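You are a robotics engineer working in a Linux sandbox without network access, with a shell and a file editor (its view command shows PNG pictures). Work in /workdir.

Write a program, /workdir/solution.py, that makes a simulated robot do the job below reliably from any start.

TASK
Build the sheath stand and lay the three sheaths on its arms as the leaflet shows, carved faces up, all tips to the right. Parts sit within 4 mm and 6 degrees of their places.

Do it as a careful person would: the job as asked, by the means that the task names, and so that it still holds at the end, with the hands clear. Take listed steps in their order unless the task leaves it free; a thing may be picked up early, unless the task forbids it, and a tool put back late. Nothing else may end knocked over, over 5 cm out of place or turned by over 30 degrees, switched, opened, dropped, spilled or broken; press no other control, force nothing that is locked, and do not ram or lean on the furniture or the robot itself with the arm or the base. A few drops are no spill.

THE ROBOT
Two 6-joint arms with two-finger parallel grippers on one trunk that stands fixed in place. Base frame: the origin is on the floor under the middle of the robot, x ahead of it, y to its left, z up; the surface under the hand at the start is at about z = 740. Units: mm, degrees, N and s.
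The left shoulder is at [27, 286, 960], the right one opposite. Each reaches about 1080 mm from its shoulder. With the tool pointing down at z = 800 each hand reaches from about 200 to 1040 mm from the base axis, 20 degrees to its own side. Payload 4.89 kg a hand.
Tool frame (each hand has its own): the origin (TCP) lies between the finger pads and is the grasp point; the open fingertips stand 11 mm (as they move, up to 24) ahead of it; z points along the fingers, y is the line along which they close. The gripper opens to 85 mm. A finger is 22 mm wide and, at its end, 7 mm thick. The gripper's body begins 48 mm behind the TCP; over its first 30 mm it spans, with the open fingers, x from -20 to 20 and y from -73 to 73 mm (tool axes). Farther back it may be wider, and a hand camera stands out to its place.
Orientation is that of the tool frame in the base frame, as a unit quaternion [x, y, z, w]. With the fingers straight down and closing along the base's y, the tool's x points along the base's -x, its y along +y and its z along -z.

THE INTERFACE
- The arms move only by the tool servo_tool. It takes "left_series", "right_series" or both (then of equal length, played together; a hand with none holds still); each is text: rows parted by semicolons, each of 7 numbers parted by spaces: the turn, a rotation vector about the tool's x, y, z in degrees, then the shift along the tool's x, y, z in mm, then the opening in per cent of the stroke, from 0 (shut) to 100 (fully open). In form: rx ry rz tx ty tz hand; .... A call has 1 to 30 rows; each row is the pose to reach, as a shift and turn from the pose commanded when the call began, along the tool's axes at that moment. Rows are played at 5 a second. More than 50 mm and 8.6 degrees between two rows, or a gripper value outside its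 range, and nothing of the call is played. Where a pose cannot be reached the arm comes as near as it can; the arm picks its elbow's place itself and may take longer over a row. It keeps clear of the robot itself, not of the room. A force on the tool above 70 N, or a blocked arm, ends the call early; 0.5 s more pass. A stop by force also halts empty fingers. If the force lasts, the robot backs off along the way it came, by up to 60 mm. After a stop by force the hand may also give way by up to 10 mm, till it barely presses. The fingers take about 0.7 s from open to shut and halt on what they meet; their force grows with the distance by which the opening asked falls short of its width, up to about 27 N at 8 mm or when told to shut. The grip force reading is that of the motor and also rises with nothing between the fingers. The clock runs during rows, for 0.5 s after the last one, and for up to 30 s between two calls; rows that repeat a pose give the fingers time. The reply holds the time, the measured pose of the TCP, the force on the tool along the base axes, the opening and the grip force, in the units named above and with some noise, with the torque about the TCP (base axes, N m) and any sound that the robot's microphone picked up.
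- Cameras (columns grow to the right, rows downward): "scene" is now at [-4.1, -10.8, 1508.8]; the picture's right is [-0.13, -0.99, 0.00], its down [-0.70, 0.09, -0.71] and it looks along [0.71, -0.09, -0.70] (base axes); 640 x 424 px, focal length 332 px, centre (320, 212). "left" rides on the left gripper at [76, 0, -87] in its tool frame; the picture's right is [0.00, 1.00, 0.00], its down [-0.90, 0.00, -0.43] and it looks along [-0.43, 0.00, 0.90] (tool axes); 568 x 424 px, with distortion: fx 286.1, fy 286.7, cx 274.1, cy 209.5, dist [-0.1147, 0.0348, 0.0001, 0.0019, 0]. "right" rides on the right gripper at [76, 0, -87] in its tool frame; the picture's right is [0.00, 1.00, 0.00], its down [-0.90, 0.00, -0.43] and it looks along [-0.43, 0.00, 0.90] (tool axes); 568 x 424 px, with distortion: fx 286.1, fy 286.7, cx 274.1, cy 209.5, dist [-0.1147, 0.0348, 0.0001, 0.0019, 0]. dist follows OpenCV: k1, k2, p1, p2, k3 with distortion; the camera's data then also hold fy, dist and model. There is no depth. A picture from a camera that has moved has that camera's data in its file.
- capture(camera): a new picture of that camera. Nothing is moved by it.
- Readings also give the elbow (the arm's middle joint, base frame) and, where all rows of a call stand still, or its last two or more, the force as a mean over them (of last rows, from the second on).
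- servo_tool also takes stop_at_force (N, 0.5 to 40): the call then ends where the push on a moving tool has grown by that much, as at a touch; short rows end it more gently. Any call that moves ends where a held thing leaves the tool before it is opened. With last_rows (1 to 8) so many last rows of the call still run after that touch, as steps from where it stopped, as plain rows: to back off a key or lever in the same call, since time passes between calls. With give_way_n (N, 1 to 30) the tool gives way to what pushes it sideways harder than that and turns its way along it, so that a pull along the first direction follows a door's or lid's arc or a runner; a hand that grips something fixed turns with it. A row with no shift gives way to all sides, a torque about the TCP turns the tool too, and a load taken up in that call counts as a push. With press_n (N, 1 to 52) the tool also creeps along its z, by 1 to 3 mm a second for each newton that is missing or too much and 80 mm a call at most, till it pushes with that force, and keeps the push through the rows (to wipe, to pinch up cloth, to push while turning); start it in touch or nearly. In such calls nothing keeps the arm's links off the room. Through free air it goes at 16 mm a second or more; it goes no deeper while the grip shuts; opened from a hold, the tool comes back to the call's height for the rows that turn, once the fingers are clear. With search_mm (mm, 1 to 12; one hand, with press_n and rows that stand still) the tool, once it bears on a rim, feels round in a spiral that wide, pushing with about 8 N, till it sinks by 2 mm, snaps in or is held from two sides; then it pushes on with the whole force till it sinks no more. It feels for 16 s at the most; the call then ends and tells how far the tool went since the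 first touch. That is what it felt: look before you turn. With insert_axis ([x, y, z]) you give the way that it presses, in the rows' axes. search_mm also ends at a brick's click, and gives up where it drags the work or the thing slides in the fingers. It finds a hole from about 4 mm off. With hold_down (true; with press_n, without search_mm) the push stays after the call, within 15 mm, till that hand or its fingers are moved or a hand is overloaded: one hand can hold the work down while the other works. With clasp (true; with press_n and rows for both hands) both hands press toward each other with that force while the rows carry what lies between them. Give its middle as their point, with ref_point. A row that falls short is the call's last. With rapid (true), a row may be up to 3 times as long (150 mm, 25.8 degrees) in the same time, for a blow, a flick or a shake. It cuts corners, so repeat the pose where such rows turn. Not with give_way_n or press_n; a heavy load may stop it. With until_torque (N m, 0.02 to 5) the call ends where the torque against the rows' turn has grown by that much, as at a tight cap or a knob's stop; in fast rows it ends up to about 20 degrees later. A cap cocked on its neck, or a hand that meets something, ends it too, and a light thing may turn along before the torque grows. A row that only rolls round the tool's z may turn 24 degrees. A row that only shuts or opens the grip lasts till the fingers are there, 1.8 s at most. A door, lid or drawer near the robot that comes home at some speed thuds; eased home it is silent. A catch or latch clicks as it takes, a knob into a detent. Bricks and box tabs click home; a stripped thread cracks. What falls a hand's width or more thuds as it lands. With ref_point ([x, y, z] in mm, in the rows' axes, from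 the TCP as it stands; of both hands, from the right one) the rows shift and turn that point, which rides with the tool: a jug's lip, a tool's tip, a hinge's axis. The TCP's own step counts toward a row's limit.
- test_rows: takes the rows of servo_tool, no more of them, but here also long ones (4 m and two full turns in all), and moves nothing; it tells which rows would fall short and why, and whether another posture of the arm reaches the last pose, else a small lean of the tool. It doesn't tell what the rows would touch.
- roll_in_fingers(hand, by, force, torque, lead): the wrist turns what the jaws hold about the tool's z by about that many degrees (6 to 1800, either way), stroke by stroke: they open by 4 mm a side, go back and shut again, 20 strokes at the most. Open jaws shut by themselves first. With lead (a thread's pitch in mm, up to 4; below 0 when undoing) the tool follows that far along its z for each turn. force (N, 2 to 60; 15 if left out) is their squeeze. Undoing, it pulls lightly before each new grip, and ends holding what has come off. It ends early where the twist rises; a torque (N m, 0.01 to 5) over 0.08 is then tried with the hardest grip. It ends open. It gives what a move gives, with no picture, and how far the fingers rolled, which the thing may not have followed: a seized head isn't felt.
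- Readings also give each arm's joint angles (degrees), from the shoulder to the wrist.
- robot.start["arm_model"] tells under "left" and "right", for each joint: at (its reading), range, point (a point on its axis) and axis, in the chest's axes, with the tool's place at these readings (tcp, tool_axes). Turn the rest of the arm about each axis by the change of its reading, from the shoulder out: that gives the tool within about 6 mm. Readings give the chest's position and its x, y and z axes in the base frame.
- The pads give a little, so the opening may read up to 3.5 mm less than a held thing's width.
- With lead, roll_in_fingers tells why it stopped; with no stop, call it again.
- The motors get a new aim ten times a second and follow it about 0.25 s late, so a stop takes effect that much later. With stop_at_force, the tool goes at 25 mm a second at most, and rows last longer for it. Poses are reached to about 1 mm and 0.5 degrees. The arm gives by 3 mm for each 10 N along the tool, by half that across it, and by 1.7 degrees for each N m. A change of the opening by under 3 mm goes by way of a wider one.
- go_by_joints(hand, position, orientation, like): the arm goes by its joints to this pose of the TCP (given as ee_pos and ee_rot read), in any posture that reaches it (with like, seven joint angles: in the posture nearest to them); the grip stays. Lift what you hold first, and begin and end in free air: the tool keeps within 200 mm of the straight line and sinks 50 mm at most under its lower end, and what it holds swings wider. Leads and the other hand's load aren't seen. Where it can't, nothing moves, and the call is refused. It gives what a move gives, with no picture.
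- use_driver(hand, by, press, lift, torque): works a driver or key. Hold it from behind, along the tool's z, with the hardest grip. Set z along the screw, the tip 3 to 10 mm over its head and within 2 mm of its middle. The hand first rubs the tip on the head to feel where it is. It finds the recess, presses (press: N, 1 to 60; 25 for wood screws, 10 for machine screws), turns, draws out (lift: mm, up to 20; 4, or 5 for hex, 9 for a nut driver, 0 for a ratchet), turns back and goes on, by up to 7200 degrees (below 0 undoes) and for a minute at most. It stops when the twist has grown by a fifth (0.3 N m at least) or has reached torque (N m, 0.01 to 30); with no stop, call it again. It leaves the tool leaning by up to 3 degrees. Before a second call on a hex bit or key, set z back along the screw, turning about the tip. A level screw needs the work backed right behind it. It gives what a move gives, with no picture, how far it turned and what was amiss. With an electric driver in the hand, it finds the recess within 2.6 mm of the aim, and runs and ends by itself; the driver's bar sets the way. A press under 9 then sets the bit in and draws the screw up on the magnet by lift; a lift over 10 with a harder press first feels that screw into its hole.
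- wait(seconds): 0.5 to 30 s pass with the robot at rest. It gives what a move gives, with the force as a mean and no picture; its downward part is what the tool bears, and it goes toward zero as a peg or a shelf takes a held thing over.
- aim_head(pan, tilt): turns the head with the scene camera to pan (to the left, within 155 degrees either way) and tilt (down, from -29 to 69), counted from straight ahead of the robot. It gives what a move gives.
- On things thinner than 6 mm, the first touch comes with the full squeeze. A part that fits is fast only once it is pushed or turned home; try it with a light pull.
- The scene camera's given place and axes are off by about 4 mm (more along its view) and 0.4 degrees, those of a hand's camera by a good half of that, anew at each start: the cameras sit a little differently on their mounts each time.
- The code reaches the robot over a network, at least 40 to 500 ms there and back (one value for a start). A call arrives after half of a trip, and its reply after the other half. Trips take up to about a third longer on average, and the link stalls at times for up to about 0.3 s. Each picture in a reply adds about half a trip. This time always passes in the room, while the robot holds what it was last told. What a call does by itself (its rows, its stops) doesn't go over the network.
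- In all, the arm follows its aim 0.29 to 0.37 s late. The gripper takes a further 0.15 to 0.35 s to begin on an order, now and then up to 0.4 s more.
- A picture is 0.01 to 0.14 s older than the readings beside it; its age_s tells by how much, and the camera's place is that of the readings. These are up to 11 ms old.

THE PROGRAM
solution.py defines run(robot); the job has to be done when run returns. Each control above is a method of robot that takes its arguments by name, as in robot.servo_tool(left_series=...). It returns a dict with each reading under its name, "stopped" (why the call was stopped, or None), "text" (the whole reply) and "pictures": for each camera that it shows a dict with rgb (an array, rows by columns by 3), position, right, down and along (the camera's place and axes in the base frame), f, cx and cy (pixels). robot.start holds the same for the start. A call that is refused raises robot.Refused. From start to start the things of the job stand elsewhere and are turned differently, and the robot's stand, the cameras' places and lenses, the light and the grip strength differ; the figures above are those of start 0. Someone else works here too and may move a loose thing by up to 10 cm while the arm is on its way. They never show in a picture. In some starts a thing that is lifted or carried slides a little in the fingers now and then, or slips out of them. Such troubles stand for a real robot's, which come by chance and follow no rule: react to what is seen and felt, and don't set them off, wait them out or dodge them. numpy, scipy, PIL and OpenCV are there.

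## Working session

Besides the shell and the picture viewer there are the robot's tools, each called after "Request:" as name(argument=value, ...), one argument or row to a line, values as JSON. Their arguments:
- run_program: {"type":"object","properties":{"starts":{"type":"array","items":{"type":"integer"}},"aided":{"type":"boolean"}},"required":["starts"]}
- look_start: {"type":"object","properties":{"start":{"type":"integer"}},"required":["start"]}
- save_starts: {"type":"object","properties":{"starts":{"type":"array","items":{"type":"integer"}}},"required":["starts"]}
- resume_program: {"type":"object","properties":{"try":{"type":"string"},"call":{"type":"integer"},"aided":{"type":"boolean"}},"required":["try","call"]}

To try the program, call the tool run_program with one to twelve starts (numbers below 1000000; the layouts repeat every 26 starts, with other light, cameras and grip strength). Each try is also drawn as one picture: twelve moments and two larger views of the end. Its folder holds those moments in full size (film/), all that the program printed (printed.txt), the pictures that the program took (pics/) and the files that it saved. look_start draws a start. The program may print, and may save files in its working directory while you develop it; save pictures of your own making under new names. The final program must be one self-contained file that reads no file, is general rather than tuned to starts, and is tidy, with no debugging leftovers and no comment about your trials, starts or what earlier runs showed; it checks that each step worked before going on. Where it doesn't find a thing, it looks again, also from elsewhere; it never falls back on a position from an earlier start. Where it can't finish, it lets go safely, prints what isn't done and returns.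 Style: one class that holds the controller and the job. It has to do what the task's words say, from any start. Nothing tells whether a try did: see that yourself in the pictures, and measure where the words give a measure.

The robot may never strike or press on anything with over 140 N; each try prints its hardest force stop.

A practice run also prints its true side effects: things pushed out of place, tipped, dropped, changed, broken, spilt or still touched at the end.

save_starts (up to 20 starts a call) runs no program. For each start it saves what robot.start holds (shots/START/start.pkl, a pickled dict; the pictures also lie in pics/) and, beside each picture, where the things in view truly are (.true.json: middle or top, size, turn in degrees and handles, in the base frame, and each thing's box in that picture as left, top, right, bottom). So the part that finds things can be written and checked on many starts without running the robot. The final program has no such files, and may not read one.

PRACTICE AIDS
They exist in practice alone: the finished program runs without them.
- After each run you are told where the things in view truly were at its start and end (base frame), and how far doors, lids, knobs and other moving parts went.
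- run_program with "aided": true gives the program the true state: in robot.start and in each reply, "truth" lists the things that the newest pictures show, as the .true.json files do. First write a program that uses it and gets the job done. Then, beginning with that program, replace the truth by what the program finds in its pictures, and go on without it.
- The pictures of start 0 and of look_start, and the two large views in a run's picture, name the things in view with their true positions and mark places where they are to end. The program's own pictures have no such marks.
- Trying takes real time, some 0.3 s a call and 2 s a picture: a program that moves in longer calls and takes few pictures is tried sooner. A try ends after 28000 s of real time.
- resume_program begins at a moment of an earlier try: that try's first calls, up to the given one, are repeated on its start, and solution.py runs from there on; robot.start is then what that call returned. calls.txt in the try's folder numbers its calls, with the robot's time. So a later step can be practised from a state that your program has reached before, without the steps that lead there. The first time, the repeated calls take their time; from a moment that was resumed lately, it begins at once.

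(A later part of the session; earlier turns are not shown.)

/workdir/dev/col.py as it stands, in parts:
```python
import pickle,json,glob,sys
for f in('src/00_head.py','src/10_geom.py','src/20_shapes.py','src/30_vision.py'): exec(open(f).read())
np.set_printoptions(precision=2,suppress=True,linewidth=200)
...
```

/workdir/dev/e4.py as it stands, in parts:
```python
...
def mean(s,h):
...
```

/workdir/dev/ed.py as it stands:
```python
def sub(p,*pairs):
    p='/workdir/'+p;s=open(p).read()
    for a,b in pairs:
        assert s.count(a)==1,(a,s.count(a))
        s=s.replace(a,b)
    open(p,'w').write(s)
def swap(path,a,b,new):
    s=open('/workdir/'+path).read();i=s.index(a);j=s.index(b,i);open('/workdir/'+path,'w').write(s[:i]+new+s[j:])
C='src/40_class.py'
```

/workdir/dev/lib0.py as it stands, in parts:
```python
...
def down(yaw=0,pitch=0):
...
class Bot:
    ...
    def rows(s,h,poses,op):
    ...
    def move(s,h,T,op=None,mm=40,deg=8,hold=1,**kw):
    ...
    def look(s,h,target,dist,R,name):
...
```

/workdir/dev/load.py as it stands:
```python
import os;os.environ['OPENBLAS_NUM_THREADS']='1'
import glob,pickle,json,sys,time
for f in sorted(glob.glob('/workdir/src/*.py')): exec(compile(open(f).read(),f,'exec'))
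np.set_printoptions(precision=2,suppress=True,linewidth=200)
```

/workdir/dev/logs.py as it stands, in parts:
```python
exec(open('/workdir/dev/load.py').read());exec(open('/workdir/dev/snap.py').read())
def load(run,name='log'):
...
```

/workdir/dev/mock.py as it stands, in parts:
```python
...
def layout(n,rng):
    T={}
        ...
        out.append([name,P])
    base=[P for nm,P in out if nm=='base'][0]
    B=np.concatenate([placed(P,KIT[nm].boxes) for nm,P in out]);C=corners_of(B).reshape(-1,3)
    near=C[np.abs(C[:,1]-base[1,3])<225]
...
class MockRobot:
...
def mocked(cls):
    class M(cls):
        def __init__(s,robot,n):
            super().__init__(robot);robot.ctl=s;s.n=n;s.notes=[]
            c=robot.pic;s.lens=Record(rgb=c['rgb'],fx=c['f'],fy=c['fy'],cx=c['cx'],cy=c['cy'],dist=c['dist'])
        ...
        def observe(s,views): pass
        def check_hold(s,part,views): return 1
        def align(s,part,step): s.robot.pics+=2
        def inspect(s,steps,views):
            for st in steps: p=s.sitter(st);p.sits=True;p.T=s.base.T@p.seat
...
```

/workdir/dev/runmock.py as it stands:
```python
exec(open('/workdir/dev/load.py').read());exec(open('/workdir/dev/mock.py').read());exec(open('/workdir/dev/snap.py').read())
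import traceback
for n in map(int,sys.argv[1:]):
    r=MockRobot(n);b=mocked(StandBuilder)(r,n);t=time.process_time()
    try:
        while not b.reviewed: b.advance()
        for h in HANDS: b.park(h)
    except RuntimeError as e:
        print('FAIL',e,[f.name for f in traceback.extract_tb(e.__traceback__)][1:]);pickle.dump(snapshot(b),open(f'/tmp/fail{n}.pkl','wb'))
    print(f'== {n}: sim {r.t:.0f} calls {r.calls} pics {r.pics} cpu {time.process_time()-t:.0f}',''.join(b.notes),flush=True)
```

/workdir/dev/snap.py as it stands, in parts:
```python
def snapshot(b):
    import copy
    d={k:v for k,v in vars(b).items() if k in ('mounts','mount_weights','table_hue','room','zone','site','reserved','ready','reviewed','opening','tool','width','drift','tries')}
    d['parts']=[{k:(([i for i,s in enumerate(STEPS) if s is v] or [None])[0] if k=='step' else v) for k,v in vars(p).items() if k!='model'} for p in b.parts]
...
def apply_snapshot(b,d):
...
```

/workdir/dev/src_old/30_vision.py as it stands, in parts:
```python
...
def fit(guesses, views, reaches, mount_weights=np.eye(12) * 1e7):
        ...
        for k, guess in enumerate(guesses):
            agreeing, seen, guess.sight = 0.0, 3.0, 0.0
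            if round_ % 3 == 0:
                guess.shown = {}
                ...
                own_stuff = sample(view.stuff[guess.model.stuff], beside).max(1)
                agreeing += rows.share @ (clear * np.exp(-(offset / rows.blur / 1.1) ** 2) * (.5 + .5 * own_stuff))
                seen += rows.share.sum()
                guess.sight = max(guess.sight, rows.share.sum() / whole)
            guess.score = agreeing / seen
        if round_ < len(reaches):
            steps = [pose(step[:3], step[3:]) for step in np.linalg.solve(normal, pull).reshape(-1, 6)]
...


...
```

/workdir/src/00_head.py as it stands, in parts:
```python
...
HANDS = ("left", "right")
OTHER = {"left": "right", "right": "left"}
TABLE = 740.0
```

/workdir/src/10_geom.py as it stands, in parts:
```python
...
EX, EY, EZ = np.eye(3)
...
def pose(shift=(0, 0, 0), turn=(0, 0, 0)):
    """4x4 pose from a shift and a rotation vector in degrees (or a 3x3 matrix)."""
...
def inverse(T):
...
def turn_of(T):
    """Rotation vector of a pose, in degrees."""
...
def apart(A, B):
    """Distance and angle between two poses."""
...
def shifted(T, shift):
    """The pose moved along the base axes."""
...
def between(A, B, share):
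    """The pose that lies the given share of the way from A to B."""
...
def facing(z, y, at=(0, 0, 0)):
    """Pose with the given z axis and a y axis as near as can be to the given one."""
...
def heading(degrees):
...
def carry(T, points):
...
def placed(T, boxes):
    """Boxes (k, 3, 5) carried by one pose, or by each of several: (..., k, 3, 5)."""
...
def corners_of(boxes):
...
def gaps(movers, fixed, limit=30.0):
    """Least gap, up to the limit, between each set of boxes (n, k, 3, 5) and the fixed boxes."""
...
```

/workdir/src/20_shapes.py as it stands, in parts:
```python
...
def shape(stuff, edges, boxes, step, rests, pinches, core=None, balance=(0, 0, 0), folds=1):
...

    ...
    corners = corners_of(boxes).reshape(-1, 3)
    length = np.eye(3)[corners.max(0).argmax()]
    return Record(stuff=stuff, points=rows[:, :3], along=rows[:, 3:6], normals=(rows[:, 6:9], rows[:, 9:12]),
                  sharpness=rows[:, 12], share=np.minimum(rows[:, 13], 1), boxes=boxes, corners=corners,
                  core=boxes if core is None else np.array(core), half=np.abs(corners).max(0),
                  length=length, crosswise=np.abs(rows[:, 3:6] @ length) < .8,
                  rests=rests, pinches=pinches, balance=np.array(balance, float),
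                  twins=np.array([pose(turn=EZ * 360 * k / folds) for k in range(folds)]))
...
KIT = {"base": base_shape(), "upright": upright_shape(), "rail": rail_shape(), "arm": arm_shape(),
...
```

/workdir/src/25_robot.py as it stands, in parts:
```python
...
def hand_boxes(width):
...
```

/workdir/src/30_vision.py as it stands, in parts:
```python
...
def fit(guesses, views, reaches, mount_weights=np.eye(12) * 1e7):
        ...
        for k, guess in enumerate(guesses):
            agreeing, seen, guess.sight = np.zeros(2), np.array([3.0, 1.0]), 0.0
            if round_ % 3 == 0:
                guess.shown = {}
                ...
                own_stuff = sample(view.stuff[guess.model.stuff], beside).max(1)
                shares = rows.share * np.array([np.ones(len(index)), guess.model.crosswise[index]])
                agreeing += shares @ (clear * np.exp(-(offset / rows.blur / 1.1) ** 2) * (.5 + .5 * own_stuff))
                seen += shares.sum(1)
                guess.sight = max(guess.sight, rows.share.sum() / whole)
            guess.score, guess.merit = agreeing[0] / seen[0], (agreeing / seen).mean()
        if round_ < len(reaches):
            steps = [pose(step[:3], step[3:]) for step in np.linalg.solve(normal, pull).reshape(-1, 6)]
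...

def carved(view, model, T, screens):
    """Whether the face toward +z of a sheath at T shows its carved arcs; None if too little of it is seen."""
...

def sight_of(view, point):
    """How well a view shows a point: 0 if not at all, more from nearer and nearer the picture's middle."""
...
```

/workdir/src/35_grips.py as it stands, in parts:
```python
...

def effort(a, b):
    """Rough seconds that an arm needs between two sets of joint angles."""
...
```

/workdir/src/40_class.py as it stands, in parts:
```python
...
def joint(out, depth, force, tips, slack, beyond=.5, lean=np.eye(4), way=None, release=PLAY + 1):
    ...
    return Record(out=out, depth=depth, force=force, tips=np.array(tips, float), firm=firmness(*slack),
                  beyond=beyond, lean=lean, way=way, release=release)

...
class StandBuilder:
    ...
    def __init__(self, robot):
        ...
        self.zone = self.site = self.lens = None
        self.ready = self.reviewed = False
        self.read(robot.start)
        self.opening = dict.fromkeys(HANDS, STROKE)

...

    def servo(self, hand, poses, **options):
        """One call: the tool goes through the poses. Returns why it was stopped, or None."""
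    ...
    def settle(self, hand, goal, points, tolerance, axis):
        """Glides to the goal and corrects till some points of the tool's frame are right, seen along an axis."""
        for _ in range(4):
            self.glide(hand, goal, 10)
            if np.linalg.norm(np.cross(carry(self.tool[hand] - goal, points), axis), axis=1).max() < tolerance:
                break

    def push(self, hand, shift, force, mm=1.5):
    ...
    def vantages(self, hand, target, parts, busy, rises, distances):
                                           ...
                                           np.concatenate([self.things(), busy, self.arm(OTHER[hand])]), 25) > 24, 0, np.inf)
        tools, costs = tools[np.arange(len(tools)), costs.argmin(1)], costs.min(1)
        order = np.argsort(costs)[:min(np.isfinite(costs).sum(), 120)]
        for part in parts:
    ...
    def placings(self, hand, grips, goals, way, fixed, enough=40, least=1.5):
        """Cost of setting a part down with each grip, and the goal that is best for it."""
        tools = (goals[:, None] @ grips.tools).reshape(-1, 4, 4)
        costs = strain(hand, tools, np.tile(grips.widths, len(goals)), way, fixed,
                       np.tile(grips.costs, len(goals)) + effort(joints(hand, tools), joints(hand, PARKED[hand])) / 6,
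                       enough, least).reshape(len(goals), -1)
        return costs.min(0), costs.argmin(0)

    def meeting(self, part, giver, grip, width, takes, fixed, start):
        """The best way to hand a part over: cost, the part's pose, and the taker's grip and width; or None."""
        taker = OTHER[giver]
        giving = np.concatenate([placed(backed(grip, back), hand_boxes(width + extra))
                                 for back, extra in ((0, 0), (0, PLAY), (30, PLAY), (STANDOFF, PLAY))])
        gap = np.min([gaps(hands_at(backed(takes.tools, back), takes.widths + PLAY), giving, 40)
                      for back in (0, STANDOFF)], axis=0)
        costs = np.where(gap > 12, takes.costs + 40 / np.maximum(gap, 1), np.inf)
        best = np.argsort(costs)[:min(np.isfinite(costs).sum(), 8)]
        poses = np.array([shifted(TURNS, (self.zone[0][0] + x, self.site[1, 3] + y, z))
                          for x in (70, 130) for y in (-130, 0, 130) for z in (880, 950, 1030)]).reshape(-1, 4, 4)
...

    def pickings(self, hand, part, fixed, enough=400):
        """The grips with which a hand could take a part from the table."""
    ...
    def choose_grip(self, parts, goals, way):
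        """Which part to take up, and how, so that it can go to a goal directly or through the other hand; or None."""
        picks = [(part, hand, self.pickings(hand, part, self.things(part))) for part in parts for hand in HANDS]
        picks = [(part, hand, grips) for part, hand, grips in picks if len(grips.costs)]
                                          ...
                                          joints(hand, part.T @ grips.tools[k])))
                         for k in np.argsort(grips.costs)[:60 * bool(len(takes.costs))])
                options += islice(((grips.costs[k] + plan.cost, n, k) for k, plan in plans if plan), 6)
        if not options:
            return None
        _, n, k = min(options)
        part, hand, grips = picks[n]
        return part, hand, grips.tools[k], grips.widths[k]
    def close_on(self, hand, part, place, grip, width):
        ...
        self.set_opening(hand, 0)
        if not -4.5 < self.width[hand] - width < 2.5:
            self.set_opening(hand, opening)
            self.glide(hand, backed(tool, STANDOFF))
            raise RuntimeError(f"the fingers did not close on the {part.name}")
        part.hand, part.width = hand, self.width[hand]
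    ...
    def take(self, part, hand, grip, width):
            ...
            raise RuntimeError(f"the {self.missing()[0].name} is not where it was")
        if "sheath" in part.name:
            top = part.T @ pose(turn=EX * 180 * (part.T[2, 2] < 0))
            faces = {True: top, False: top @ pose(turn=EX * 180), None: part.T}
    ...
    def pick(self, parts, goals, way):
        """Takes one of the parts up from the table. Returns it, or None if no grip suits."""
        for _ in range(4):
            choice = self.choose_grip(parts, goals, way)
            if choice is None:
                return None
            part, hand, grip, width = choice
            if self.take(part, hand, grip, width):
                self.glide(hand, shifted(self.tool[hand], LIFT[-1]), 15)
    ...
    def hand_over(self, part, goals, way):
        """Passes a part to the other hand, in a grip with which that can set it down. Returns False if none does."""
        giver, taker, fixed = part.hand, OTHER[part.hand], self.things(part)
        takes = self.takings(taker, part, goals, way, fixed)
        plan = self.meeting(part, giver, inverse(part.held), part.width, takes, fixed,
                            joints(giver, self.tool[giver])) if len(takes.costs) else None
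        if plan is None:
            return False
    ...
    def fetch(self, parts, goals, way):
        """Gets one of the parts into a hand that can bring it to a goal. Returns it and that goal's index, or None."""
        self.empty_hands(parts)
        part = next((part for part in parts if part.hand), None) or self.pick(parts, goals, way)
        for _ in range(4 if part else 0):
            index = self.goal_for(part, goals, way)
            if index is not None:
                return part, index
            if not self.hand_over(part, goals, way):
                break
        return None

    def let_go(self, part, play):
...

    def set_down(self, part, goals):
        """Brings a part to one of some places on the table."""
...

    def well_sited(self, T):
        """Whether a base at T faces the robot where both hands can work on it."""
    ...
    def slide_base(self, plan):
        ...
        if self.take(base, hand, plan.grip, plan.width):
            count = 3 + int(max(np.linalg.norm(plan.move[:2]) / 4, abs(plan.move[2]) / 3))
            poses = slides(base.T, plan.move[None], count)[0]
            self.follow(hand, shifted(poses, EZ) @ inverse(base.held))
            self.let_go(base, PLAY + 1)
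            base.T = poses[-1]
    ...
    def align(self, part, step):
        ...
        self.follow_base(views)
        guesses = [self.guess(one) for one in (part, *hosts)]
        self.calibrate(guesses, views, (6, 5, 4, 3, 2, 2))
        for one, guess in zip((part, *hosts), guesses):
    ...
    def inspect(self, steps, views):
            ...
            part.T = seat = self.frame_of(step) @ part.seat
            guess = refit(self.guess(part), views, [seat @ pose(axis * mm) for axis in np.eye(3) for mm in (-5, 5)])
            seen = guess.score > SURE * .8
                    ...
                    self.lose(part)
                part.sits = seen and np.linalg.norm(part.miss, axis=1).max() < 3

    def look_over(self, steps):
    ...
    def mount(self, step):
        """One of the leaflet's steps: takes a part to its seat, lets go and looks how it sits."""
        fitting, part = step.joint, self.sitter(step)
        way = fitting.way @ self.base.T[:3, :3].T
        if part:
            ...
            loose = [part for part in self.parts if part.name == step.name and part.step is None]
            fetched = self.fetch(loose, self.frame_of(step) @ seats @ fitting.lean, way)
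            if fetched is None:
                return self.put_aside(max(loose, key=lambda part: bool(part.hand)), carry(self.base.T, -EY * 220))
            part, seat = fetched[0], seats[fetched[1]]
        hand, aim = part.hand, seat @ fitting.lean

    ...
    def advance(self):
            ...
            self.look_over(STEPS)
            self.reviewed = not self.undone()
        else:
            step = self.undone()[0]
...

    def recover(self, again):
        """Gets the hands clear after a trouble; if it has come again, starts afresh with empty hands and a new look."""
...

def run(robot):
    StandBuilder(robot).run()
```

```bash
cd /workdir && python3 - <<'EOF'
exec(open('dev/ed.py').read())
sub('src/30_vision.py',*[(b,a) for a,b in [
("""            agreeing, seen, guess.sight = 0.0, 3.0, 0.0
""","""            agreeing, seen, guess.sight = np.zeros(2), np.array([3.0, 1.0]), 0.0
"""),
("""                agreeing += rows.share @ (clear * np.exp(-(offset / rows.blur / 1.1) ** 2) * (.5 + .5 * own_stuff))
                seen += rows.share.sum()
""","""                shares = rows.share * np.array([np.ones(len(index)), guess.model.crosswise[index]])
                agreeing += shares @ (clear * np.exp(-(offset / rows.blur / 1.1) ** 2) * (.5 + .5 * own_stuff))
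                seen += shares.sum(1)
"""),
("""            guess.score = agreeing / seen
""","""            guess.score, guess.merit = agreeing[0] / seen[0], (agreeing / seen).mean()
""")]])
sub('src/20_shapes.py',
("""    length = np.eye(3)[corners.max(0).argmax()]
""",""),
("""                  length=length, crosswise=np.abs(rows[:, 3:6] @ length) < .8,
""",""))
EOF
head -56 runs/017_start29/printed.txt | cut -c1-170; cat > t.py <<'EOF'
exec(open('/workdir/dev/logs.py').read())
L=load('017_start29')
for k in range(8,len(L),6):
    s=L[k]['snap'];print(k,*[np.r_[M[:3,3],turn_of(M)] for M in s['mounts'].values()],s['parts'][0]['T'][:3,3],turn_of(s['parts'][0]['T']),[(t['centre'],t['yaw']) for t in L[k]['truth'] if 'base' in t['name']])
EOF
python3 t.py
```

```text
survey [25s c16 v8 cpu58] missing [] mounts [ 3.72  0.69  3.55 -0.03  0.   -0.21] [ 2.08 -2.46 -2.62 -0.06 -0.17  0.06] leaflet [1138.17   11.98  875.88]
SET DOWN finial [25s c16 v8 cpu62]
  close left finial [59s c18 v9 cpu63] grip [-1.13 -1.95 12.76] [ 0.09  0.15 -0.98] [-0.87  0.5   0.  ] 0.87/0.6 0.79/0.7 0.82/1.0 0.70/0.5 0.58/0.7 0.56/1.0
        truth-mine [-0.38 -0.47  0.5 ] tilt 0
     width 21.5 want 22 F [0.3, 0.0, -0.9]
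     hold True 0.43 moved [ 0.6   1.07 -1.49] [-6.93  4.01 -0.  ]
     push 11.0 went 8.3  F [-0.5, -0.3, 4.4]
   down at [705.42 195.07 754.5 ] [   0.      0.   -119.56] 0.92/0.3 0.75/0.8 0.84/0.7 0.73/0.6 0.79/1.0 0.53/1.0
        truth-mine [-1.42  0.93  0.5 ] tilt 0
SLIDE [-44.4  -16.97   9.3 ] left [85s c29 v11 cpu75]
  close left base [94s c32 v12 cpu75] grip [-105.2    24.38   19.94] [ 0.    0.34 -0.94] [-1.  0.  0.] 0.85/0.7 0.51/1.0
        truth-mine [-1.15 -1.55 -0.  ] tilt 0
     width 39.4 want 39.6 F [0.0, -1.7, 0.8]
   slid to [904.7   61.63 754.89] [ -0.25  -0.25 -90.52] wanted [905.  60. 754.] [  0.   0. -90.] 0.81/0.6 0.83/0.4 0.66/1.0
        truth-mine [-0.7  -0.63 -0.89] tilt 0
MOUNT upright [-75.  28. 107.] [110s c40 v13 cpu76]
  close left upright [113s c42 v14 cpu77] grip [-14.15   0.     5.15] [ 0.94  0.   -0.34] [0. 1. 0.] 0.89/0.5 0.85/0.9 0.84/0.5 0.74/1.0 0.48/1.0
        truth-mine [-0.8  -1.29 -0.01] tilt 90
     width 54.0 want 54 F [0.0, 1.3, 2.5]
     hold True 0.76 moved [ 0.89  0.19 -0.39] [0.21 0.03 0.1 ]
   align [133s c50 v16 cpu80] 0.81/0.7 0.68/0.7 part [-1.52  3.42 34.28] [-0.03  0.26  0.01]
        truth-mine [-0.17  0.19 -0.75] tilt 0
     push 23.3 went 22.7  F [-0.3, -1.2, 2.1]
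     hold True 0.76 moved [-0.1   0.08  0.42] [ 0.09 -0.06  0.04]
   align [142s c56 v18 cpu80] 0.85/0.8 0.72/0.6 part [ 0.19 -0.52  1.23] [ 0.19  0.29 -0.02]
        truth-mine [-0.6  -0.17 -1.71] tilt 0
     push 1.7 went 0.1  F [0.6, 1.0, 6.4]
     hold True 0.85 moved [0.06 0.04 0.07] [-0.02  0.11  0.01]
   align [145s c59 v20 cpu81] 0.85/0.8 0.79/0.6 part [ 0.15 -0.77  1.5 ] [ 0.12  0.39 -0.09]
        truth-mine [-0.63 -0.14 -1.98] tilt 0
     push 2.0 went 0.4  F [3.5, -0.4, 9.2]
     hold True 0.86 moved [ 0.01  0.04 -0.01] [ 0.06 -0.1   0.  ]
   align [147s c62 v22 cpu82] 0.86/0.8 0.81/0.6 part [-0.14 -1.04  1.63] [0.19 0.16 0.01]
        truth-mine [-0.49 -0.46 -2.12] tilt 0
   inspect [153s c66 v24 cpu82] 0.80/0.9
      upright True [-0.23 -1.05  0.02] [ 0.11  0.32 -0.04]
        truth-mine [-0.37 -0.22 -0.51] tilt 0 true off seat [0. 0. 0.] dyaw 0.0
MOUNT upright [ 75.  28. 107.] [153s c66 v24 cpu82]
  close left upright [160s c68 v25 cpu85] grip [ 11.6   0.  -15. ] [-1.  0. -0.] [ 0. -1.  0.] 0.74/1.0 0.87/0.4 0.80/0.6
        truth-mine [-2.22 -0.84 -0.01] tilt 90
     width 54.2 want 54 F [0.3, -0.6, 0.2]
     hold True 0.63 moved [-1.51 -0.06 -2.3 ] [ 0.12 -0.26 -0.03]
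  close right upright [186s c78 v27 cpu86] grip [  0.   -11.58  49.21] [ 0.    0.94 -0.34] [-1.  0.  0.] 0.63/0.8
        truth-mine [0.24 0.5  0.96] tilt 101
     width 20.1 want 20 F [0.9, 1.7, 2.4]
     hold True 0.53 moved [-0.02  1.23  0.21] [0.   0.11 0.03]
   align [208s c87 v29 cpu92] 0.53/0.6 0.80/0.6 part [-0.56  2.2  36.12] [-0.13  0.23  0.36]
        truth-mine [-0.77  0.17 -0.39] tilt 0
     push 23.3 went 23.5  F [0.5, -0.8, -1.2]
     hold True 0.46 moved [ 0.   -0.41  0.3 ] [-0.48 -0.01  0.03]
   align [221s c94 v31 cpu127] 0.58/0.6 0.66/0.6 part [ 0.69  0.48 -0.37] [-0.45 -0.28 -0.41]
        truth-mine [-1.06 -0.48 -0.9 ] tilt 1
   inspect [255s c98 v33 cpu127] 0.82/0.8
      upright True [ 1.39 -0.18 -0.02] [ 0.08  0.23 -0.66]
        truth-mine [-0.31 -0.56 -1.26] tilt 0 true off seat [0. 0. 0.] dyaw 0.0
MOUNT rail [  0.   42.1 195.7] [255s c98 v33 cpu127]
8 [ 3.72  0.69  3.55 -0.03  0.   -0.21] [ 2.08 -2.46 -2.62 -0.06 -0.17  0.06] [952.45  77.41 754.  ] [  -0.      0.   -101.42] [([948.0, 76.0, 754.0], -99.0)]
14 [ 3.72  0.69  3.55 -0.03  0.   -0.21] [ 2.08 -2.46 -2.62 -0.06 -0.17  0.06] [904.7   61.63 754.89] [ -0.25  -0.25 -90.52] [([904.0, 61.0, 754.0], -90.0)]
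20 [ 3.11  1.04  3.85 -0.06 -0.01 -0.23] [ 2.69 -3.06 -2.55 -0.09 -0.14  0.04] [904.91  60.9  754.88] [ -0.23  -0.25 -90.39] [([904.0, 61.0, 754.0], -90.0)]
26 [ 3.08  1.14  3.88 -0.08 -0.01 -0.23] [ 2.8  -3.12 -2.56 -0.1  -0.13  0.02] [905.04  60.93 754.88] [ -0.23  -0.25 -90.39] [([904.0, 61.0, 754.0], -90.0)]
32 [ 3.01  1.21  3.86 -0.07 -0.02 -0.26] [ 2.33 -3.1  -2.59 -0.1  -0.12  0.01] [905.08  62.79 754.87] [ -0.22  -0.25 -90.36] [([904.0, 61.0, 754.0], -90.0)]
38 [ 3.09  0.9   3.63 -0.02 -0.01 -0.27] [ 2.09 -3.4  -2.68 -0.09 -0.14  0.03] [905.08  62.79 754.87] [ -0.22  -0.25 -90.36] [([904.0, 61.0, 754.0], -90.0)]
44 [ 2.99  0.73  3.51  0.01 -0.01 -0.29] [ 1.96 -3.32 -2.35 -0.06 -0.15  0.01] [903.85  62.03 754.87] [ -0.22  -0.25 -89.95] [([904.0, 61.0, 754.0], -90.0)]
50 [ 3.02  0.6   3.46  0.03 -0.02 -0.33] [ 1.85 -3.23 -2.18 -0.07 -0.15  0.03] [903.85  62.03 754.87] [ -0.22  -0.25 -89.95] [([904.0, 61.0, 754.0], -90.0)]
56 [ 2.85  0.48  3.46  0.02 -0.02 -0.32] [ 1.76 -3.2  -2.12 -0.07 -0.19  0.01] [904.17  60.48 754.87] [ -0.22  -0.25 -90.47] [([904.0, 61.0, 754.0], -90.0)]
62 [ 2.79  0.45  3.52  0.02 -0.03 -0.32] [ 2.05 -3.33 -2.34 -0.08 -0.17 -0.02] [904.17  60.48 754.87] [ -0.22  -0.25 -90.47] [([904.0, 61.0, 754.0], -90.0)]
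68 [ 2.79  0.35  3.57  0.03 -0.03 -0.32] [ 2.03 -3.29 -2.26 -0.11 -0.17 -0.02] [904.17  60.48 754.87] [ -0.22  -0.25 -90.47] [([904.0, 61.0, 754.0], -90.0)]
74 [ 2.76  0.16  3.54  0.04 -0.03 -0.3 ] [ 1.56 -3.11 -2.24 -0.13 -0.17 -0.05] [904.17  60.48 754.87] [ -0.22  -0.25 -90.47] [([904.0, 61.0, 754.0], -90.0)]
80 [ 2.83  0.12  3.55  0.05  0.01 -0.3 ] [ 1.4  -3.02 -2.27 -0.13 -0.17 -0.05] [904.17  60.48 754.87] [ -0.22  -0.25 -90.47] [([904.0, 61.0, 754.0], -90.0)]
86 [ 2.86  0.09  3.68  0.04 -0.01 -0.3 ] [ 1.43 -3.   -2.12 -0.13 -0.16 -0.05] [904.17  60.48 754.87] [ -0.22  -0.25 -90.47] [([904.0, 61.0, 754.0], -90.0)]
92 [ 2.85  0.3   3.8  -0.02 -0.01 -0.32] [ 1.4  -3.06 -2.05 -0.14 -0.16 -0.05] [904.17  60.48 754.87] [ -0.22  -0.25 -90.47] [([904.0, 61.0, 754.0], -90.0)]
98 [ 2.8   0.37  3.89 -0.02 -0.03 -0.26] [ 1.41 -3.12 -1.93 -0.15 -0.17 -0.04] [904.17  60.48 754.87] [ -0.22  -0.25 -90.47] [([904.0, 61.0, 754.0], -90.0)]
104 [ 2.6   0.4   3.87 -0.01 -0.05 -0.29] [ 1.38 -3.2  -1.95 -0.15 -0.15 -0.06] [904.17  60.48 754.87] [ -0.22  -0.25 -90.47] [([904.0, 61.0, 754.0], -90.0)]
110 [ 2.52  0.49  3.76 -0.01 -0.04 -0.32] [ 1.6  -3.02 -1.96 -0.18 -0.15 -0.04] [904.17  60.48 754.87] [ -0.22  -0.25 -90.47] [([904.0, 61.0, 754.0], -90.0)]
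116 [ 2.57  0.53  3.73 -0.01 -0.02 -0.34] [ 1.65 -3.05 -2.03 -0.18 -0.14 -0.03] [904.17  60.48 754.87] [ -0.22  -0.25 -90.47] [([904.0, 61.0, 754.0], -90.0)]
122 [ 2.62  0.5   3.68 -0.02  0.   -0.37] [ 1.71 -3.05 -2.04 -0.17 -0.14 -0.02] [904.17  60.48 754.87] [ -0.22  -0.25 -90.47] [([904.0, 61.0, 754.0], -90.0)]
128 [ 2.65  0.52  3.74 -0.03  0.03 -0.39] [ 1.75 -3.14 -2.19 -0.18 -0.16 -0.03] [904.17  60.48 754.87] [ -0.22  -0.25 -90.47] [([904.0, 61.0, 754.0], -90.0)]
134 [ 2.61  0.52  3.71 -0.03  0.03 -0.4 ] [ 1.79 -3.16 -2.19 -0.17 -0.16 -0.03] [904.17  60.48 754.87] [ -0.22  -0.25 -90.47] [([904.0, 61.0, 754.0], -90.0)]
140 [ 2.7   0.51  3.7  -0.04  0.03 -0.4 ] [ 1.79 -3.18 -2.14 -0.16 -0.16 -0.03] [904.17  60.48 754.87] [ -0.22  -0.25 -90.47] [([904.0, 61.0, 754.0], -90.0)]
146 [ 2.7   0.51  3.7  -0.04  0.03 -0.4 ] [ 1.79 -3.18 -2.14 -0.16 -0.16 -0.03] [904.17  60.48 754.87] [ -0.22  -0.25 -90.47] [([904.0, 61.0, 754.0], -90.0)]
```

```bash
cd /workdir && python3 - <<'EOF'
exec(open('dev/ed.py').read())
sub('src/35_grips.py',
('''def effort(a, b):''','''def crowding(grips, grip, width):
    """The grips' costs, with a charge for coming near the other hand, which has a grip on the same part."""
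    other = np.concatenate([placed(backed(grip, back), hand_boxes(width + extra))
                            for back, extra in ((0, 0), (0, PLAY), (30, PLAY), (STANDOFF, PLAY))])
    gap = np.min([gaps(hands_at(backed(grips.tools, back), grips.widths + PLAY), other, 40)
                  for back in (0, STANDOFF)], axis=0)
    return np.where(gap > 12, grips.costs + 40 / np.maximum(gap, 1), np.inf)


def effort(a, b):'''))
sub(C,
('''        taker = OTHER[giver]
        giving = np.concatenate([placed(backed(grip, back), hand_boxes(width + extra))
                                 for back, extra in ((0, 0), (0, PLAY), (30, PLAY), (STANDOFF, PLAY))])
        gap = np.min([gaps(hands_at(backed(takes.tools, back), takes.widths + PLAY), giving, 40)
                      for back in (0, STANDOFF)], axis=0)
        costs = np.where(gap > 12, takes.costs + 40 / np.maximum(gap, 1), np.inf)
        best = np.argsort(costs)[:min(np.isfinite(costs).sum(), 8)]
''','''        taker, costs = OTHER[giver], crowding(takes, grip, width)
        best = np.argsort(costs)[:min(np.isfinite(costs).sum(), 8)]
        if not len(best):
            return None
'''),
('''        self.ready = self.reviewed = False
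''','''        self.ready = self.reviewed = False
        self.setbacks, self.dice = 0, np.random.default_rng(0)
'''),
('''    def servo(self''','''    def shaken(self, costs, scale):
        """The costs with a random part that grows with each setback, so that a failed choice is not made for ever."""
        return costs + self.dice.random(len(costs)) * scale * self.setbacks

    def servo(self'''),
('''        tools, costs = tools[np.arange(len(tools)), costs.argmin(1)], costs.min(1)
''','''        tools, costs = tools[np.arange(len(tools)), costs.argmin(1)], self.shaken(costs.min(1), .1)
'''),
('''        """Cost of setting a part down with each grip, and the goal that is best for it."""
        tools = (goals[:, None] @ grips.tools).reshape(-1, 4, 4)
        costs = strain(hand, tools, np.tile(grips.widths, len(goals)), way, fixed,
                       np.tile(grips.costs, len(goals)) + effort(joints(hand, tools), joints(hand, PARKED[hand])) / 6,
                       enough, least).reshape(len(goals), -1)
        return costs.min(0), costs.argmin(0)
''','''        """Cost of setting a part down with each grip, and the goal that is best for it; the first are preferred."""
        tools = (goals[:, None] @ grips.tools).reshape(-1, 4, 4)
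        costs = (grips.costs + .1 * np.arange(len(goals))[:, None]).ravel()
        costs = self.shaken(costs, .5) + effort(joints(hand, tools), joints(hand, PARKED[hand])) / 6
        costs = strain(hand, tools, np.tile(grips.widths, len(goals)), way, fixed, costs, enough, least)
        costs = costs.reshape(len(goals), -1)
        return costs.min(0), costs.argmin(0)
'''),
('''    def pickings(self''','''    def relays(self, hand, part, takes):
        """The grips in which a hand could hold a part for the other hand to get one of its best takes."""
        grips = grips_of(part.name)
        costs = [crowding(grips, takes.tools[k], takes.widths[k]) for k in np.argsort(takes.costs)[:6]]
        return Record(tools=grips.tools, widths=grips.widths, ends=np.tile(joints(hand, PARKED[hand]), (len(grips.costs), 1)),
                      costs=self.shaken(np.min([grips.costs + np.inf, *costs], axis=0), .5))

    def pickings(self'''),
('''        """Which part to take up, and how, so that it can go to a goal directly or through the other hand; or None."""
''','''        """Which part to take up, and how: best so that it can go to a goal directly or through the other hand."""
'''),
('''        if not options:
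            return None
        _, n, k = min(options)
''','''        if not picks:
            raise RuntimeError(f"no way to take the {parts[0].name} up")
        _, n, k = min(options or [(grips.costs.min(), n, grips.costs.argmin()) for n, (*_, grips) in enumerate(picks)])
'''),
('''                         for k in np.argsort(grips.costs)[:60 * bool(len(takes.costs))])
''','''                         for k in np.argsort(grips.costs)[:60])
'''),
('''        if not -4.5 < self.width[hand] - width < 2.5:
            self.set_opening(hand, opening)
            self.glide(hand, backed(tool, STANDOFF))
''','''        if abs(self.width[hand] - width) > (1.4 if width < 15 else 3):
            self.set_opening(hand, opening)
            self.glide(hand, backed(tool, STANDOFF))
            if part in self.lying_parts():
                self.lose(part)
'''),
('''        if "sheath" in part.name:
            top =''','''        self.put(part, best_lying(self.guess(part), view))
        if "sheath" in part.name:
            top ='''),
('''        """Takes one of the parts up from the table. Returns it, or None if no grip suits."""
        for _ in range(4):
            choice = self.choose_grip(parts, goals, way)
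            if choice is None:
                return None
            part, hand, grip, width = choice
''','''        """Takes one of the parts up from the table, and returns it."""
        for _ in range(4):
            part, hand, grip, width = self.choose_grip(parts, goals, way)
'''),
('''        """Passes a part to the other hand, in a grip with which that can set it down. Returns False if none does."""
        giver, taker, fixed = part.hand, OTHER[part.hand], self.things(part)
        takes = self.takings(taker, part, goals, way, fixed)
        plan = self.meeting(part, giver, inverse(part.held), part.width, takes, fixed,
                            joints(giver, self.tool[giver])) if len(takes.costs) else None
''','''        """Passes a part to the other hand, for that to set it down or else to pass it back. Returns whether it can."""
        giver, taker, fixed = part.hand, OTHER[part.hand], self.things(part)

        def meet(takes):
            return self.meeting(part, giver, inverse(part.held), part.width, takes, fixed, joints(giver, self.tool[giver]))

        plan = (meet(self.takings(taker, part, goals, way, fixed))
                or meet(self.relays(taker, part, self.takings(giver, part, goals, way, fixed))))
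'''),
('''        """Gets one of the parts into a hand that can bring it to a goal. Returns it and that goal's index, or None."""
''','''        """Gets one of the parts into a hand. Returns it and the index of a goal that it can go to, or None for that."""
'''),
('''        for _ in range(4 if part else 0):
            index = self.goal_for(part, goals, way)
            if index is not None:
                return part, index
            if not self.hand_over(part, goals, way):
                break
        return None
''','''        for _ in range(4):
            if self.goal_for(part, goals, way) is not None or not self.hand_over(part, goals, way):
                break
        return part, self.goal_for(part, goals, way)
'''),
('''            count = 3 + int(max(np.linalg.norm(plan.move[:2]) / 4, abs(plan.move[2]) / 3))
            poses = slides(base.T, plan.move[None], count)[0]
''','''            count = 3 + int(max(np.linalg.norm(plan.move[:2]) / 4, abs(plan.move[2]) / 3))
            level = facing(EZ, base.T[:3, 1], (*base.T[:2, 3], TABLE + base.model.half[2]))
            poses = slides(level, plan.move[None], count)[0]
'''),
('''        guesses = [self.guess(one) for one in (part, *hosts)]
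''','''        guesses = [self.guess(part)] + [refit(self.guess(host), views, around(host.T, 2.5, (EX, EY))) for host in hosts]
'''),
('''[seat @ pose(axis * mm) for axis in np.eye(3) for mm in (-5, 5)])''','''around(seat, 5, np.eye(3)))'''),
('''                part.sits = seen and np.linalg.norm(part.miss, axis=1).max() < 3
''','''                part.sits = seen and np.linalg.norm(part.miss * step.joint.free, axis=1).max() < 3
'''),
('''                  beyond=beyond, lean=lean''','''                  free=np.where(out, 1, .5 if depth else 1), beyond=beyond, lean=lean'''),
('''            fetched = self.fetch(loose, self.frame_of(step) @ seats @ fitting.lean, way)
            if fetched is None:
                return self.put_aside(max(loose, key=lambda part: bool(part.hand)), carry(self.base.T, -EY * 220))
            part, seat = fetched[0], seats[fetched[1]]
''','''            part, index = self.fetch(loose, self.frame_of(step) @ seats @ fitting.lean, way)
            if index is None:
                self.put_aside(part, carry(self.base.T, -EY * 220))
                raise RuntimeError(f"the {part.name} had to be laid down for another grip")
            seat = seats[index]
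'''),
('''        fitting, part = step.joint, self.sitter(step)
''','''        fitting, part, self.reviewed = step.joint, self.sitter(step), False
'''),
('''            self.reviewed = not self.undone()
''','''            self.reviewed = True
'''))
swap(C,'    def set_down(','    def well_sited(','''    def free_spots(self, part, up, near):
        """Some poses, unlike each other, in which a part could lie away from the stand with an axis up."""
        (front, right), (_, left) = self.zone
        places = level_grid((front + 25, 960), (right, left), 25.0, 0).reshape(-1, 3)
        spots = np.concatenate([shifted(np.tile(lying(part.model, up, (0, 0), turn), (len(places), 1, 1)), places)
                                for turn in range(0, 360, 30)])
        boxes = placed(spots, part.model.boxes)
        room = gaps(boxes, np.concatenate([self.things(part), self.reserved]), 40)
        inside = (boxes[..., 0, 3] - np.abs(boxes[..., 0, :3] * boxes[..., 4]).sum(-1)).min(1) > front
        costs = np.add(*apart(pose(near, part.T[:3, :3]), spots)) - 10 * room + np.maximum(spots[:, 0, 3] - 850, 0) * 3
        costs, chosen = np.where(inside & (room > 15), self.shaken(costs, 60), np.inf), []
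        while len(chosen) < 16 and np.isfinite(costs.min()):
            chosen.append(costs.argmin())
            costs[np.add(*apart(spots[chosen[-1]], spots)) < 70] = np.inf
        return spots[chosen]

    def set_down(self, part, goals):
        """Brings a part to one of some places on the table."""
        index = self.fetch([part], goals, LIFT)[1]
        if index is None:
            raise RuntimeError(f"no way to lay the {part.name} down")
        hand, goal = part.hand, goals[index]
        self.travel(hand, shifted(goal, LIFT[-1]) @ inverse(part.held), [goal @ inverse(part.held)])
        self.check_hold(part, [self.view(hand)])
        self.glide(hand, shifted(goal, LIFT[0]) @ inverse(part.held), 12)
        self.push(hand, -LIFT[0] - EZ, 7)
        self.let_go(part, PLAY + 1)
        part.T = goal
        self.observe([self.view(hand)])

    def put_aside(self, part, near=None):
        """Lays a part on a free place, near where it is or near a given point, without turning it over if it can."""
        choices = [self.free_spots(part, up, part.T[:3, 3] if near is None else near)
                   for up in part.model.rests if part.hand or part.T[2, :3] @ up > .9]
        choices = [spots for spots in choices if len(spots)]
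        if not choices:
            raise RuntimeError(f"no free place for the {part.name}")
        direct = (spots for spots in choices if part.hand and self.goal_for(part, spots, LIFT) is not None)
        self.set_down(part, next(direct, choices[0]))

    def shed(self, part):
        """Lowers a part, however it lies in the fingers, till it touches a free place on the table, and lets go."""
        hand, fixed, height = part.hand, self.things(part), EZ * 2 * part.model.half.max()
        (front, right), (_, left) = self.zone
        tools = np.array([facing(-EZ, heading(turn), place) for turn in range(0, 360, 45)
                          for place in level_grid((front + 90, 900), (right, left), 50.0, TABLE + 27).reshape(-1, 3)])
        room = np.minimum(gaps(placed(tools @ part.held, part.model.boxes), fixed, 50),
                          room_at(hand, tools, np.full(len(tools), part.width + 30), fixed, 50))
        for k in np.argsort(np.add(*apart(self.tool[hand], tools)) / 30 - room)[:20]:
            way = self.route_to(hand, shifted(tools[k], height))
            if way is not None:
                self.follow(hand, way + [shifted(tools[k], height)])
                self.push(hand, -height, 4)
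                self.let_go(part, 30)
                return self.lose(part)
        raise RuntimeError(f"no way to let the {part.name} go")

    def empty_hands(self, kept=()):
        for part in self.parts:
            if part.hand and part not in kept:
                with suppress(RuntimeError):
                    self.put_aside(part)
                if part.hand:
                    self.park(OTHER[part.hand])
                    self.shed(part)

''')
swap(C,'    def recover(','def run(robot)','''    def recover(self):
        """Gets the hands clear after a setback; after several, starts afresh with empty hands and a new look."""
        for hand in HANDS:
            if not self.load_of(hand):
                self.set_opening(hand, max(self.opening[hand], 25))
                self.park(hand)
        if self.setbacks > 1 and self.zone:
            self.empty_hands()
            self.observe(self.overview())

    def run(self):
        for _ in range(120):
            left = len(self.undone())
            if self.reviewed and not left or self.setbacks > 9:
                break
            try:
                self.advance()
            except (RuntimeError, self.robot.Refused) as trouble:
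                print("Trouble:", trouble)
                self.setbacks += 1
                with suppress(RuntimeError, self.robot.Refused):
                    self.recover()
            if len(self.undone()) < left:
                self.setbacks = 0
        for hand in HANDS:
            with suppress(RuntimeError, self.robot.Refused):
                self.empty_hands()
                self.park(hand)
        print("Not done: " + ", ".join(step.name for step in self.undone()) if self.undone() else "The stand is built.")


''')
sub('src/30_vision.py',
('''def carved(''','''def around(T, mm, axes):
    """The pose shifted both ways along some of its own axes."""
    return [T @ pose(axis * shift) for axis in axes for shift in (-mm, mm)]


def carved('''),
('''def sight_of(''','''def best_lying(guess, view):
    """A lying part's pose in a close view: as guessed, unless it fits clearly better shifted or on another side."""
    model, (x, y), reach = guess.model, guess.T[:2, 3], guess.model.half.max() + 40
    others = find_lying(model, [view], guess.screens, 1, model.rests, ((x - reach, x + reach), (y - reach, y + reach)))
    starts = []
    for T in [guess.T] + [other.T for other in others if apart(other.T, guess.T)[1] > 20]:
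        along = T[:3, model.half.argmax()] * (1, 1, 0)
        starts += [shifted(T, along * a + np.cross(EZ, along) * b) for a in range(-12, 13, 6) for b in (-2, 2)]
    rivals = [Record(**{**vars(guess), "T": T, "firm": resting(T)}) for T in starts]
    fit([guess, *rivals], [view], SEEK)
    best = max(rivals, key=lambda rival: rival.score)
    return best.T if best.score > max(guess.score + .1, SURE) else guess.T


def sight_of('''))
EOF
grep -n "goal_for\|shaken" src/40_class.py
```

```text
81:    def shaken(self, costs, scale):
294:        tools, costs = tools[np.arange(len(tools)), costs.argmin(1)], self.shaken(costs.min(1), .1)
320:        costs = self.shaken(costs, .5) + effort(joints(hand, tools), joints(hand, PARKED[hand])) / 6
365:                      costs=self.shaken(np.min([grips.costs + np.inf, *costs], axis=0), .5))
478:    def goal_for(self, part, goals, way):
489:            if self.goal_for(part, goals, way) is not None or not self.hand_over(part, goals, way):
491:        return part, self.goal_for(part, goals, way)
511:        costs, chosen = np.where(inside & (room > 15), self.shaken(costs, 60), np.inf), []
538:        direct = (spots for spots in choices if part.hand and self.goal_for(part, spots, LIFT) is not None)
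795:        if self.goal_for(part, (self.frame_of(step) @ aim)[None], way) is None:
```

```bash
cd /workdir && python3 - <<'EOF'
exec(open('dev/ed.py').read())
sub('dev/mock.py',
("""    base=[P for nm,P in out if nm=='base'][0]
""","""    if n>=100:
        done=[]
        for e in sorted(out,key=lambda e:-KIT[e[0]].half.prod()):
            for k in range(3000):
                far=(35 if e[0] in('base','upright') or 'sheath' in e[0] else 60)*(1+k/300)
                spin=rng.uniform(-180,180) if e[0] in('rail','finial') or rng.random()<(.5 if e[0]=='base' else .2) and e[0]!='upright' else rng.uniform(-15,15)+180*(e[0]!='base')*rng.integers(2)
                P=shifted(e[1],rng.uniform(-far,far,3)*(1,1,0));P[:3,:3]=pose(turn=EZ*spin)[:3,:3]@P[:3,:3]
                B=placed(P,KIT[e[0]].boxes);C=corners_of(B).reshape(-1,3)
                if C[:,0].min()>585 and C[:,0].max()<1120 and -660<C[:,1].min() and C[:,1].max()<660 and (not done or gaps(B[None],np.concatenate(done))[0]>14): break
            e[1]=P;done.append(B)
    base=[P for nm,P in out if nm=='base'][0].copy();base[1,3]=np.clip(base[1,3]*.5+rng.uniform(-30,30)*(n>=100),-70,70)
    C=corners_of(np.concatenate([placed(P,KIT[nm].boxes) for nm,P in out])).reshape(-1,3);base[1,3]=np.clip(base[1,3],C[:,1].max()-640,C[:,1].min()+640)
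"""),
("""        def check_hold(s,part,views): return 1
        def align(s,part,step): s.robot.pics+=2
""","""        global best_lying
        def best_lying(guess,view): return guess.T
        def check_hold(s,part,views):
            if s.n>=100 and s.rng.random()<.06 and s.slid<4 and part.T[2,3]>770 and gaps(placed(part.T,part.model.boxes)[None],s.things(part))[0]>2:
                k=min(1,part.model.half.max()/40);s.slid+=1
                part.held=pose((s.rng.uniform(-12,12)*k,0,s.rng.uniform(-2,5)*k),EY*s.rng.uniform(-18,18))@part.held;part.T=s.tool[part.hand]@part.held;s.notes.append('~')
            return 1
        def align(s,part,step): s.robot.pics+=2;s.check_hold(part,None)
        def vantages(s,hand,target,parts,*a):
            t=super().vantages(hand,target,[],*a);return t[s.rng.permutation(min(len(t),40))]
        def travel(s,hand,goal,beyond=()):
            part=s.load_of(hand)
            if part and s.n>=100 and s.rng.random()<.03:
                at=between(s.tool[hand],goal,s.rng.random())[:3,3];part.hand=None
                for k in range(999):
                    up=part.model.rests[s.rng.integers(len(part.model.rests))];P=lying(part.model,up,at+s.rng.normal(0,30+k/3,3),s.rng.uniform(0,360))
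                    if gaps(placed(P,part.model.boxes)[None],s.things(part))[0]>6 and P[0,3]>s.zone[0][0]+20: break
                part.T=P;s.notes.append(f'[DROP {P[0,3]:.0f},{P[1,3]:.0f} up{up.astype(int)}]');raise RuntimeError('slip')
            super().travel(hand,goal,beyond)
        def shed(s,part):
            super().shed(part);s.notes.append('[SHED]');part.T=lying(part.model,part.model.rests[0],part.last,0)
        def advance(s):
            snap=snapshot(s)
            try: super().advance()
            except RuntimeError as e:
                if str(e)!='slip': s.notes.append(f'\\n   !!{e} {[f.name for f in traceback.extract_tb(e.__traceback__)][2:]}\\n   ');s.fails.append(snap)
                raise
"""),
("s.n=n;s.notes=[]","s.n=n;s.notes=[];s.rng=np.random.default_rng(n);s.slid=0;s.fails=[]"))
open('dev/runmock.py','w').write('''exec(open('/workdir/dev/load.py').read());exec(open('/workdir/dev/mock.py').read());exec(open('/workdir/dev/snap.py').read())
import traceback,io,contextlib
for n in map(int,sys.argv[1:]):
    r=MockRobot(n);b=mocked(StandBuilder)(r,n);t=time.process_time()
    try:
        with contextlib.redirect_stdout(io.StringIO()): b.run()
    except Exception: traceback.print_exc()
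    if b.fails: pickle.dump(b.fails,open(f'/tmp/fail{n}.pkl','wb'))
    print(f'== {n}:','FAILED' if b.undone() else 'ok',f'sim {r.t:.0f} cpu {time.process_time()-t:.0f}',''.join(b.notes)[:1500],flush=True)
''')
sub('dev/snap.py',("'drift','tries'","'setbacks'"))
EOF
cat > t.py <<'EOF'
exec(open('/workdir/dev/logs.py').read());exec(open('/workdir/dev/mock.py').read())
import traceback
for run,n in (('017_start31',5),('017_start38',12)):
    if str(n) not in sys.argv: continue
    M=load(run,'marks');r=MockRobot(n);b=mocked(StandBuilder)(r,n);apply_snapshot(b,M[1]['snap']);r.T=dict(b.tool);b.run();print(''.join(b.notes),time.process_time())
EOF
python3 t.py 5 & python3 t.py 12; wait
```

```text
The stand is built.
 upr:l(down 852,512) arm:l(down 652,-138) arm:r(down 652,-188) bas:l(slid 830,100,-90 by 166 tilt 0) upr:l upr:l>r rai:l arm:l arm:l arm:l arm:l arm:l arm:r fin:l fin:l dar:r-23>l40 red:r10>l-40 pal:r-24>l30 116.116630012Traceback (most recent call last):
  File "/workdir/t.py", line 5, in <module>
    M=load(run,'marks');r=MockRobot(n);b=mocked(StandBuilder)(r,n);apply_snapshot(b,M[1]['snap']);r.T=dict(b.tool);b.run();print(''.join(b.notes),time.process_time())
                                                                                                                   ~~~~~^^
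  File "/workdir/src/40_class.py", line 848, in run
    self.advance()
    ~~~~~~~~~~~~^^
  File "<string>", line 85, in advance
  File "/workdir/src/40_class.py", line 830, in advance
    self.mount(step)
    ~~~~~~~~~~^^^^^^
  File "/workdir/src/40_class.py", line 778, in mount
    part, index = self.fetch(loose, self.frame_of(step) @ seats @ fitting.lean, way)
                  ~~~~~~~~~~^^^^^^^^^^^^^^^^^^^^^^^^^^^^^^^^^^^^^^^^^^^^^^^^^^^^^^^^
  File "/workdir/src/40_class.py", line 487, in fetch
    part = next((part for part in parts if part.hand), None) or self.pick(parts, goals, way)
                                                                ~~~~~~~~~^^^^^^^^^^^^^^^^^^^
  File "/workdir/src/40_class.py", line 438, in pick
    part, hand, grip, width = self.choose_grip(parts, goals, way)
                              ~~~~~~~~~~~~~~~~^^^^^^^^^^^^^^^^^^^
  File "/workdir/src/40_class.py", line 390, in choose_grip
    options += islice(((grips.costs[k] + plan.cost, n, k) for k, plan in plans if plan), 6)
  File "/workdir/src/40_class.py", line 390, in <genexpr>
    options += islice(((grips.costs[k] + plan.cost, n, k) for k, plan in plans if plan), 6)
                                                                         ^^^^^
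  File "/workdir/src/40_class.py", line 387, in <genexpr>
    plans = ((k, self.meeting(part, hand, grips.tools[k], grips.widths[k], takes, fixed,
                 ~~~~~~~~~~~~^^^^^^^^^^^^^^^^^^^^^^^^^^^^^^^^^^^^^^^^^^^^^^^^^^^^^^^^^^^
                              joints(hand, part.T @ grips.tools[k])))
                              ^^^^^^^^^^^^^^^^^^^^^^^^^^^^^^^^^^^^^^
  File "/workdir/src/40_class.py", line 327, in meeting
    taker, costs = OTHER[giver], crowding(takes, grip, width)
                                 ~~~~~~~~^^^^^^^^^^^^^^^^^^^^
  File "/workdir/src/35_grips.py", line 92, in crowding
    gap = np.min([gaps(hands_at(backed(grips.tools, back), grips.widths + PLAY), other, 40)
                       ~~~~~~~~^^^^^^^^^^^^^^^^^^^^^^^^^^^^^^^^^^^^^^^^^^^^^^^^
  File "/workdir/src/35_grips.py", line 17, in hands_at
    return placed(tools, np.array([hand_boxes(width) for width in widths]))
  File "/workdir/src/10_geom.py", line 86, in placed
    out = T[..., None, :3, :3] @ boxes
          ~~~~~~~~~~~~~~~~~~~~~^~~~~~~
ValueError: matmul: Input operand 1 has a mismatch in its core dimension 0, with gufunc signature (n?,k),(k,m?)->(n?,m?) (size 0 is different from 3)
```

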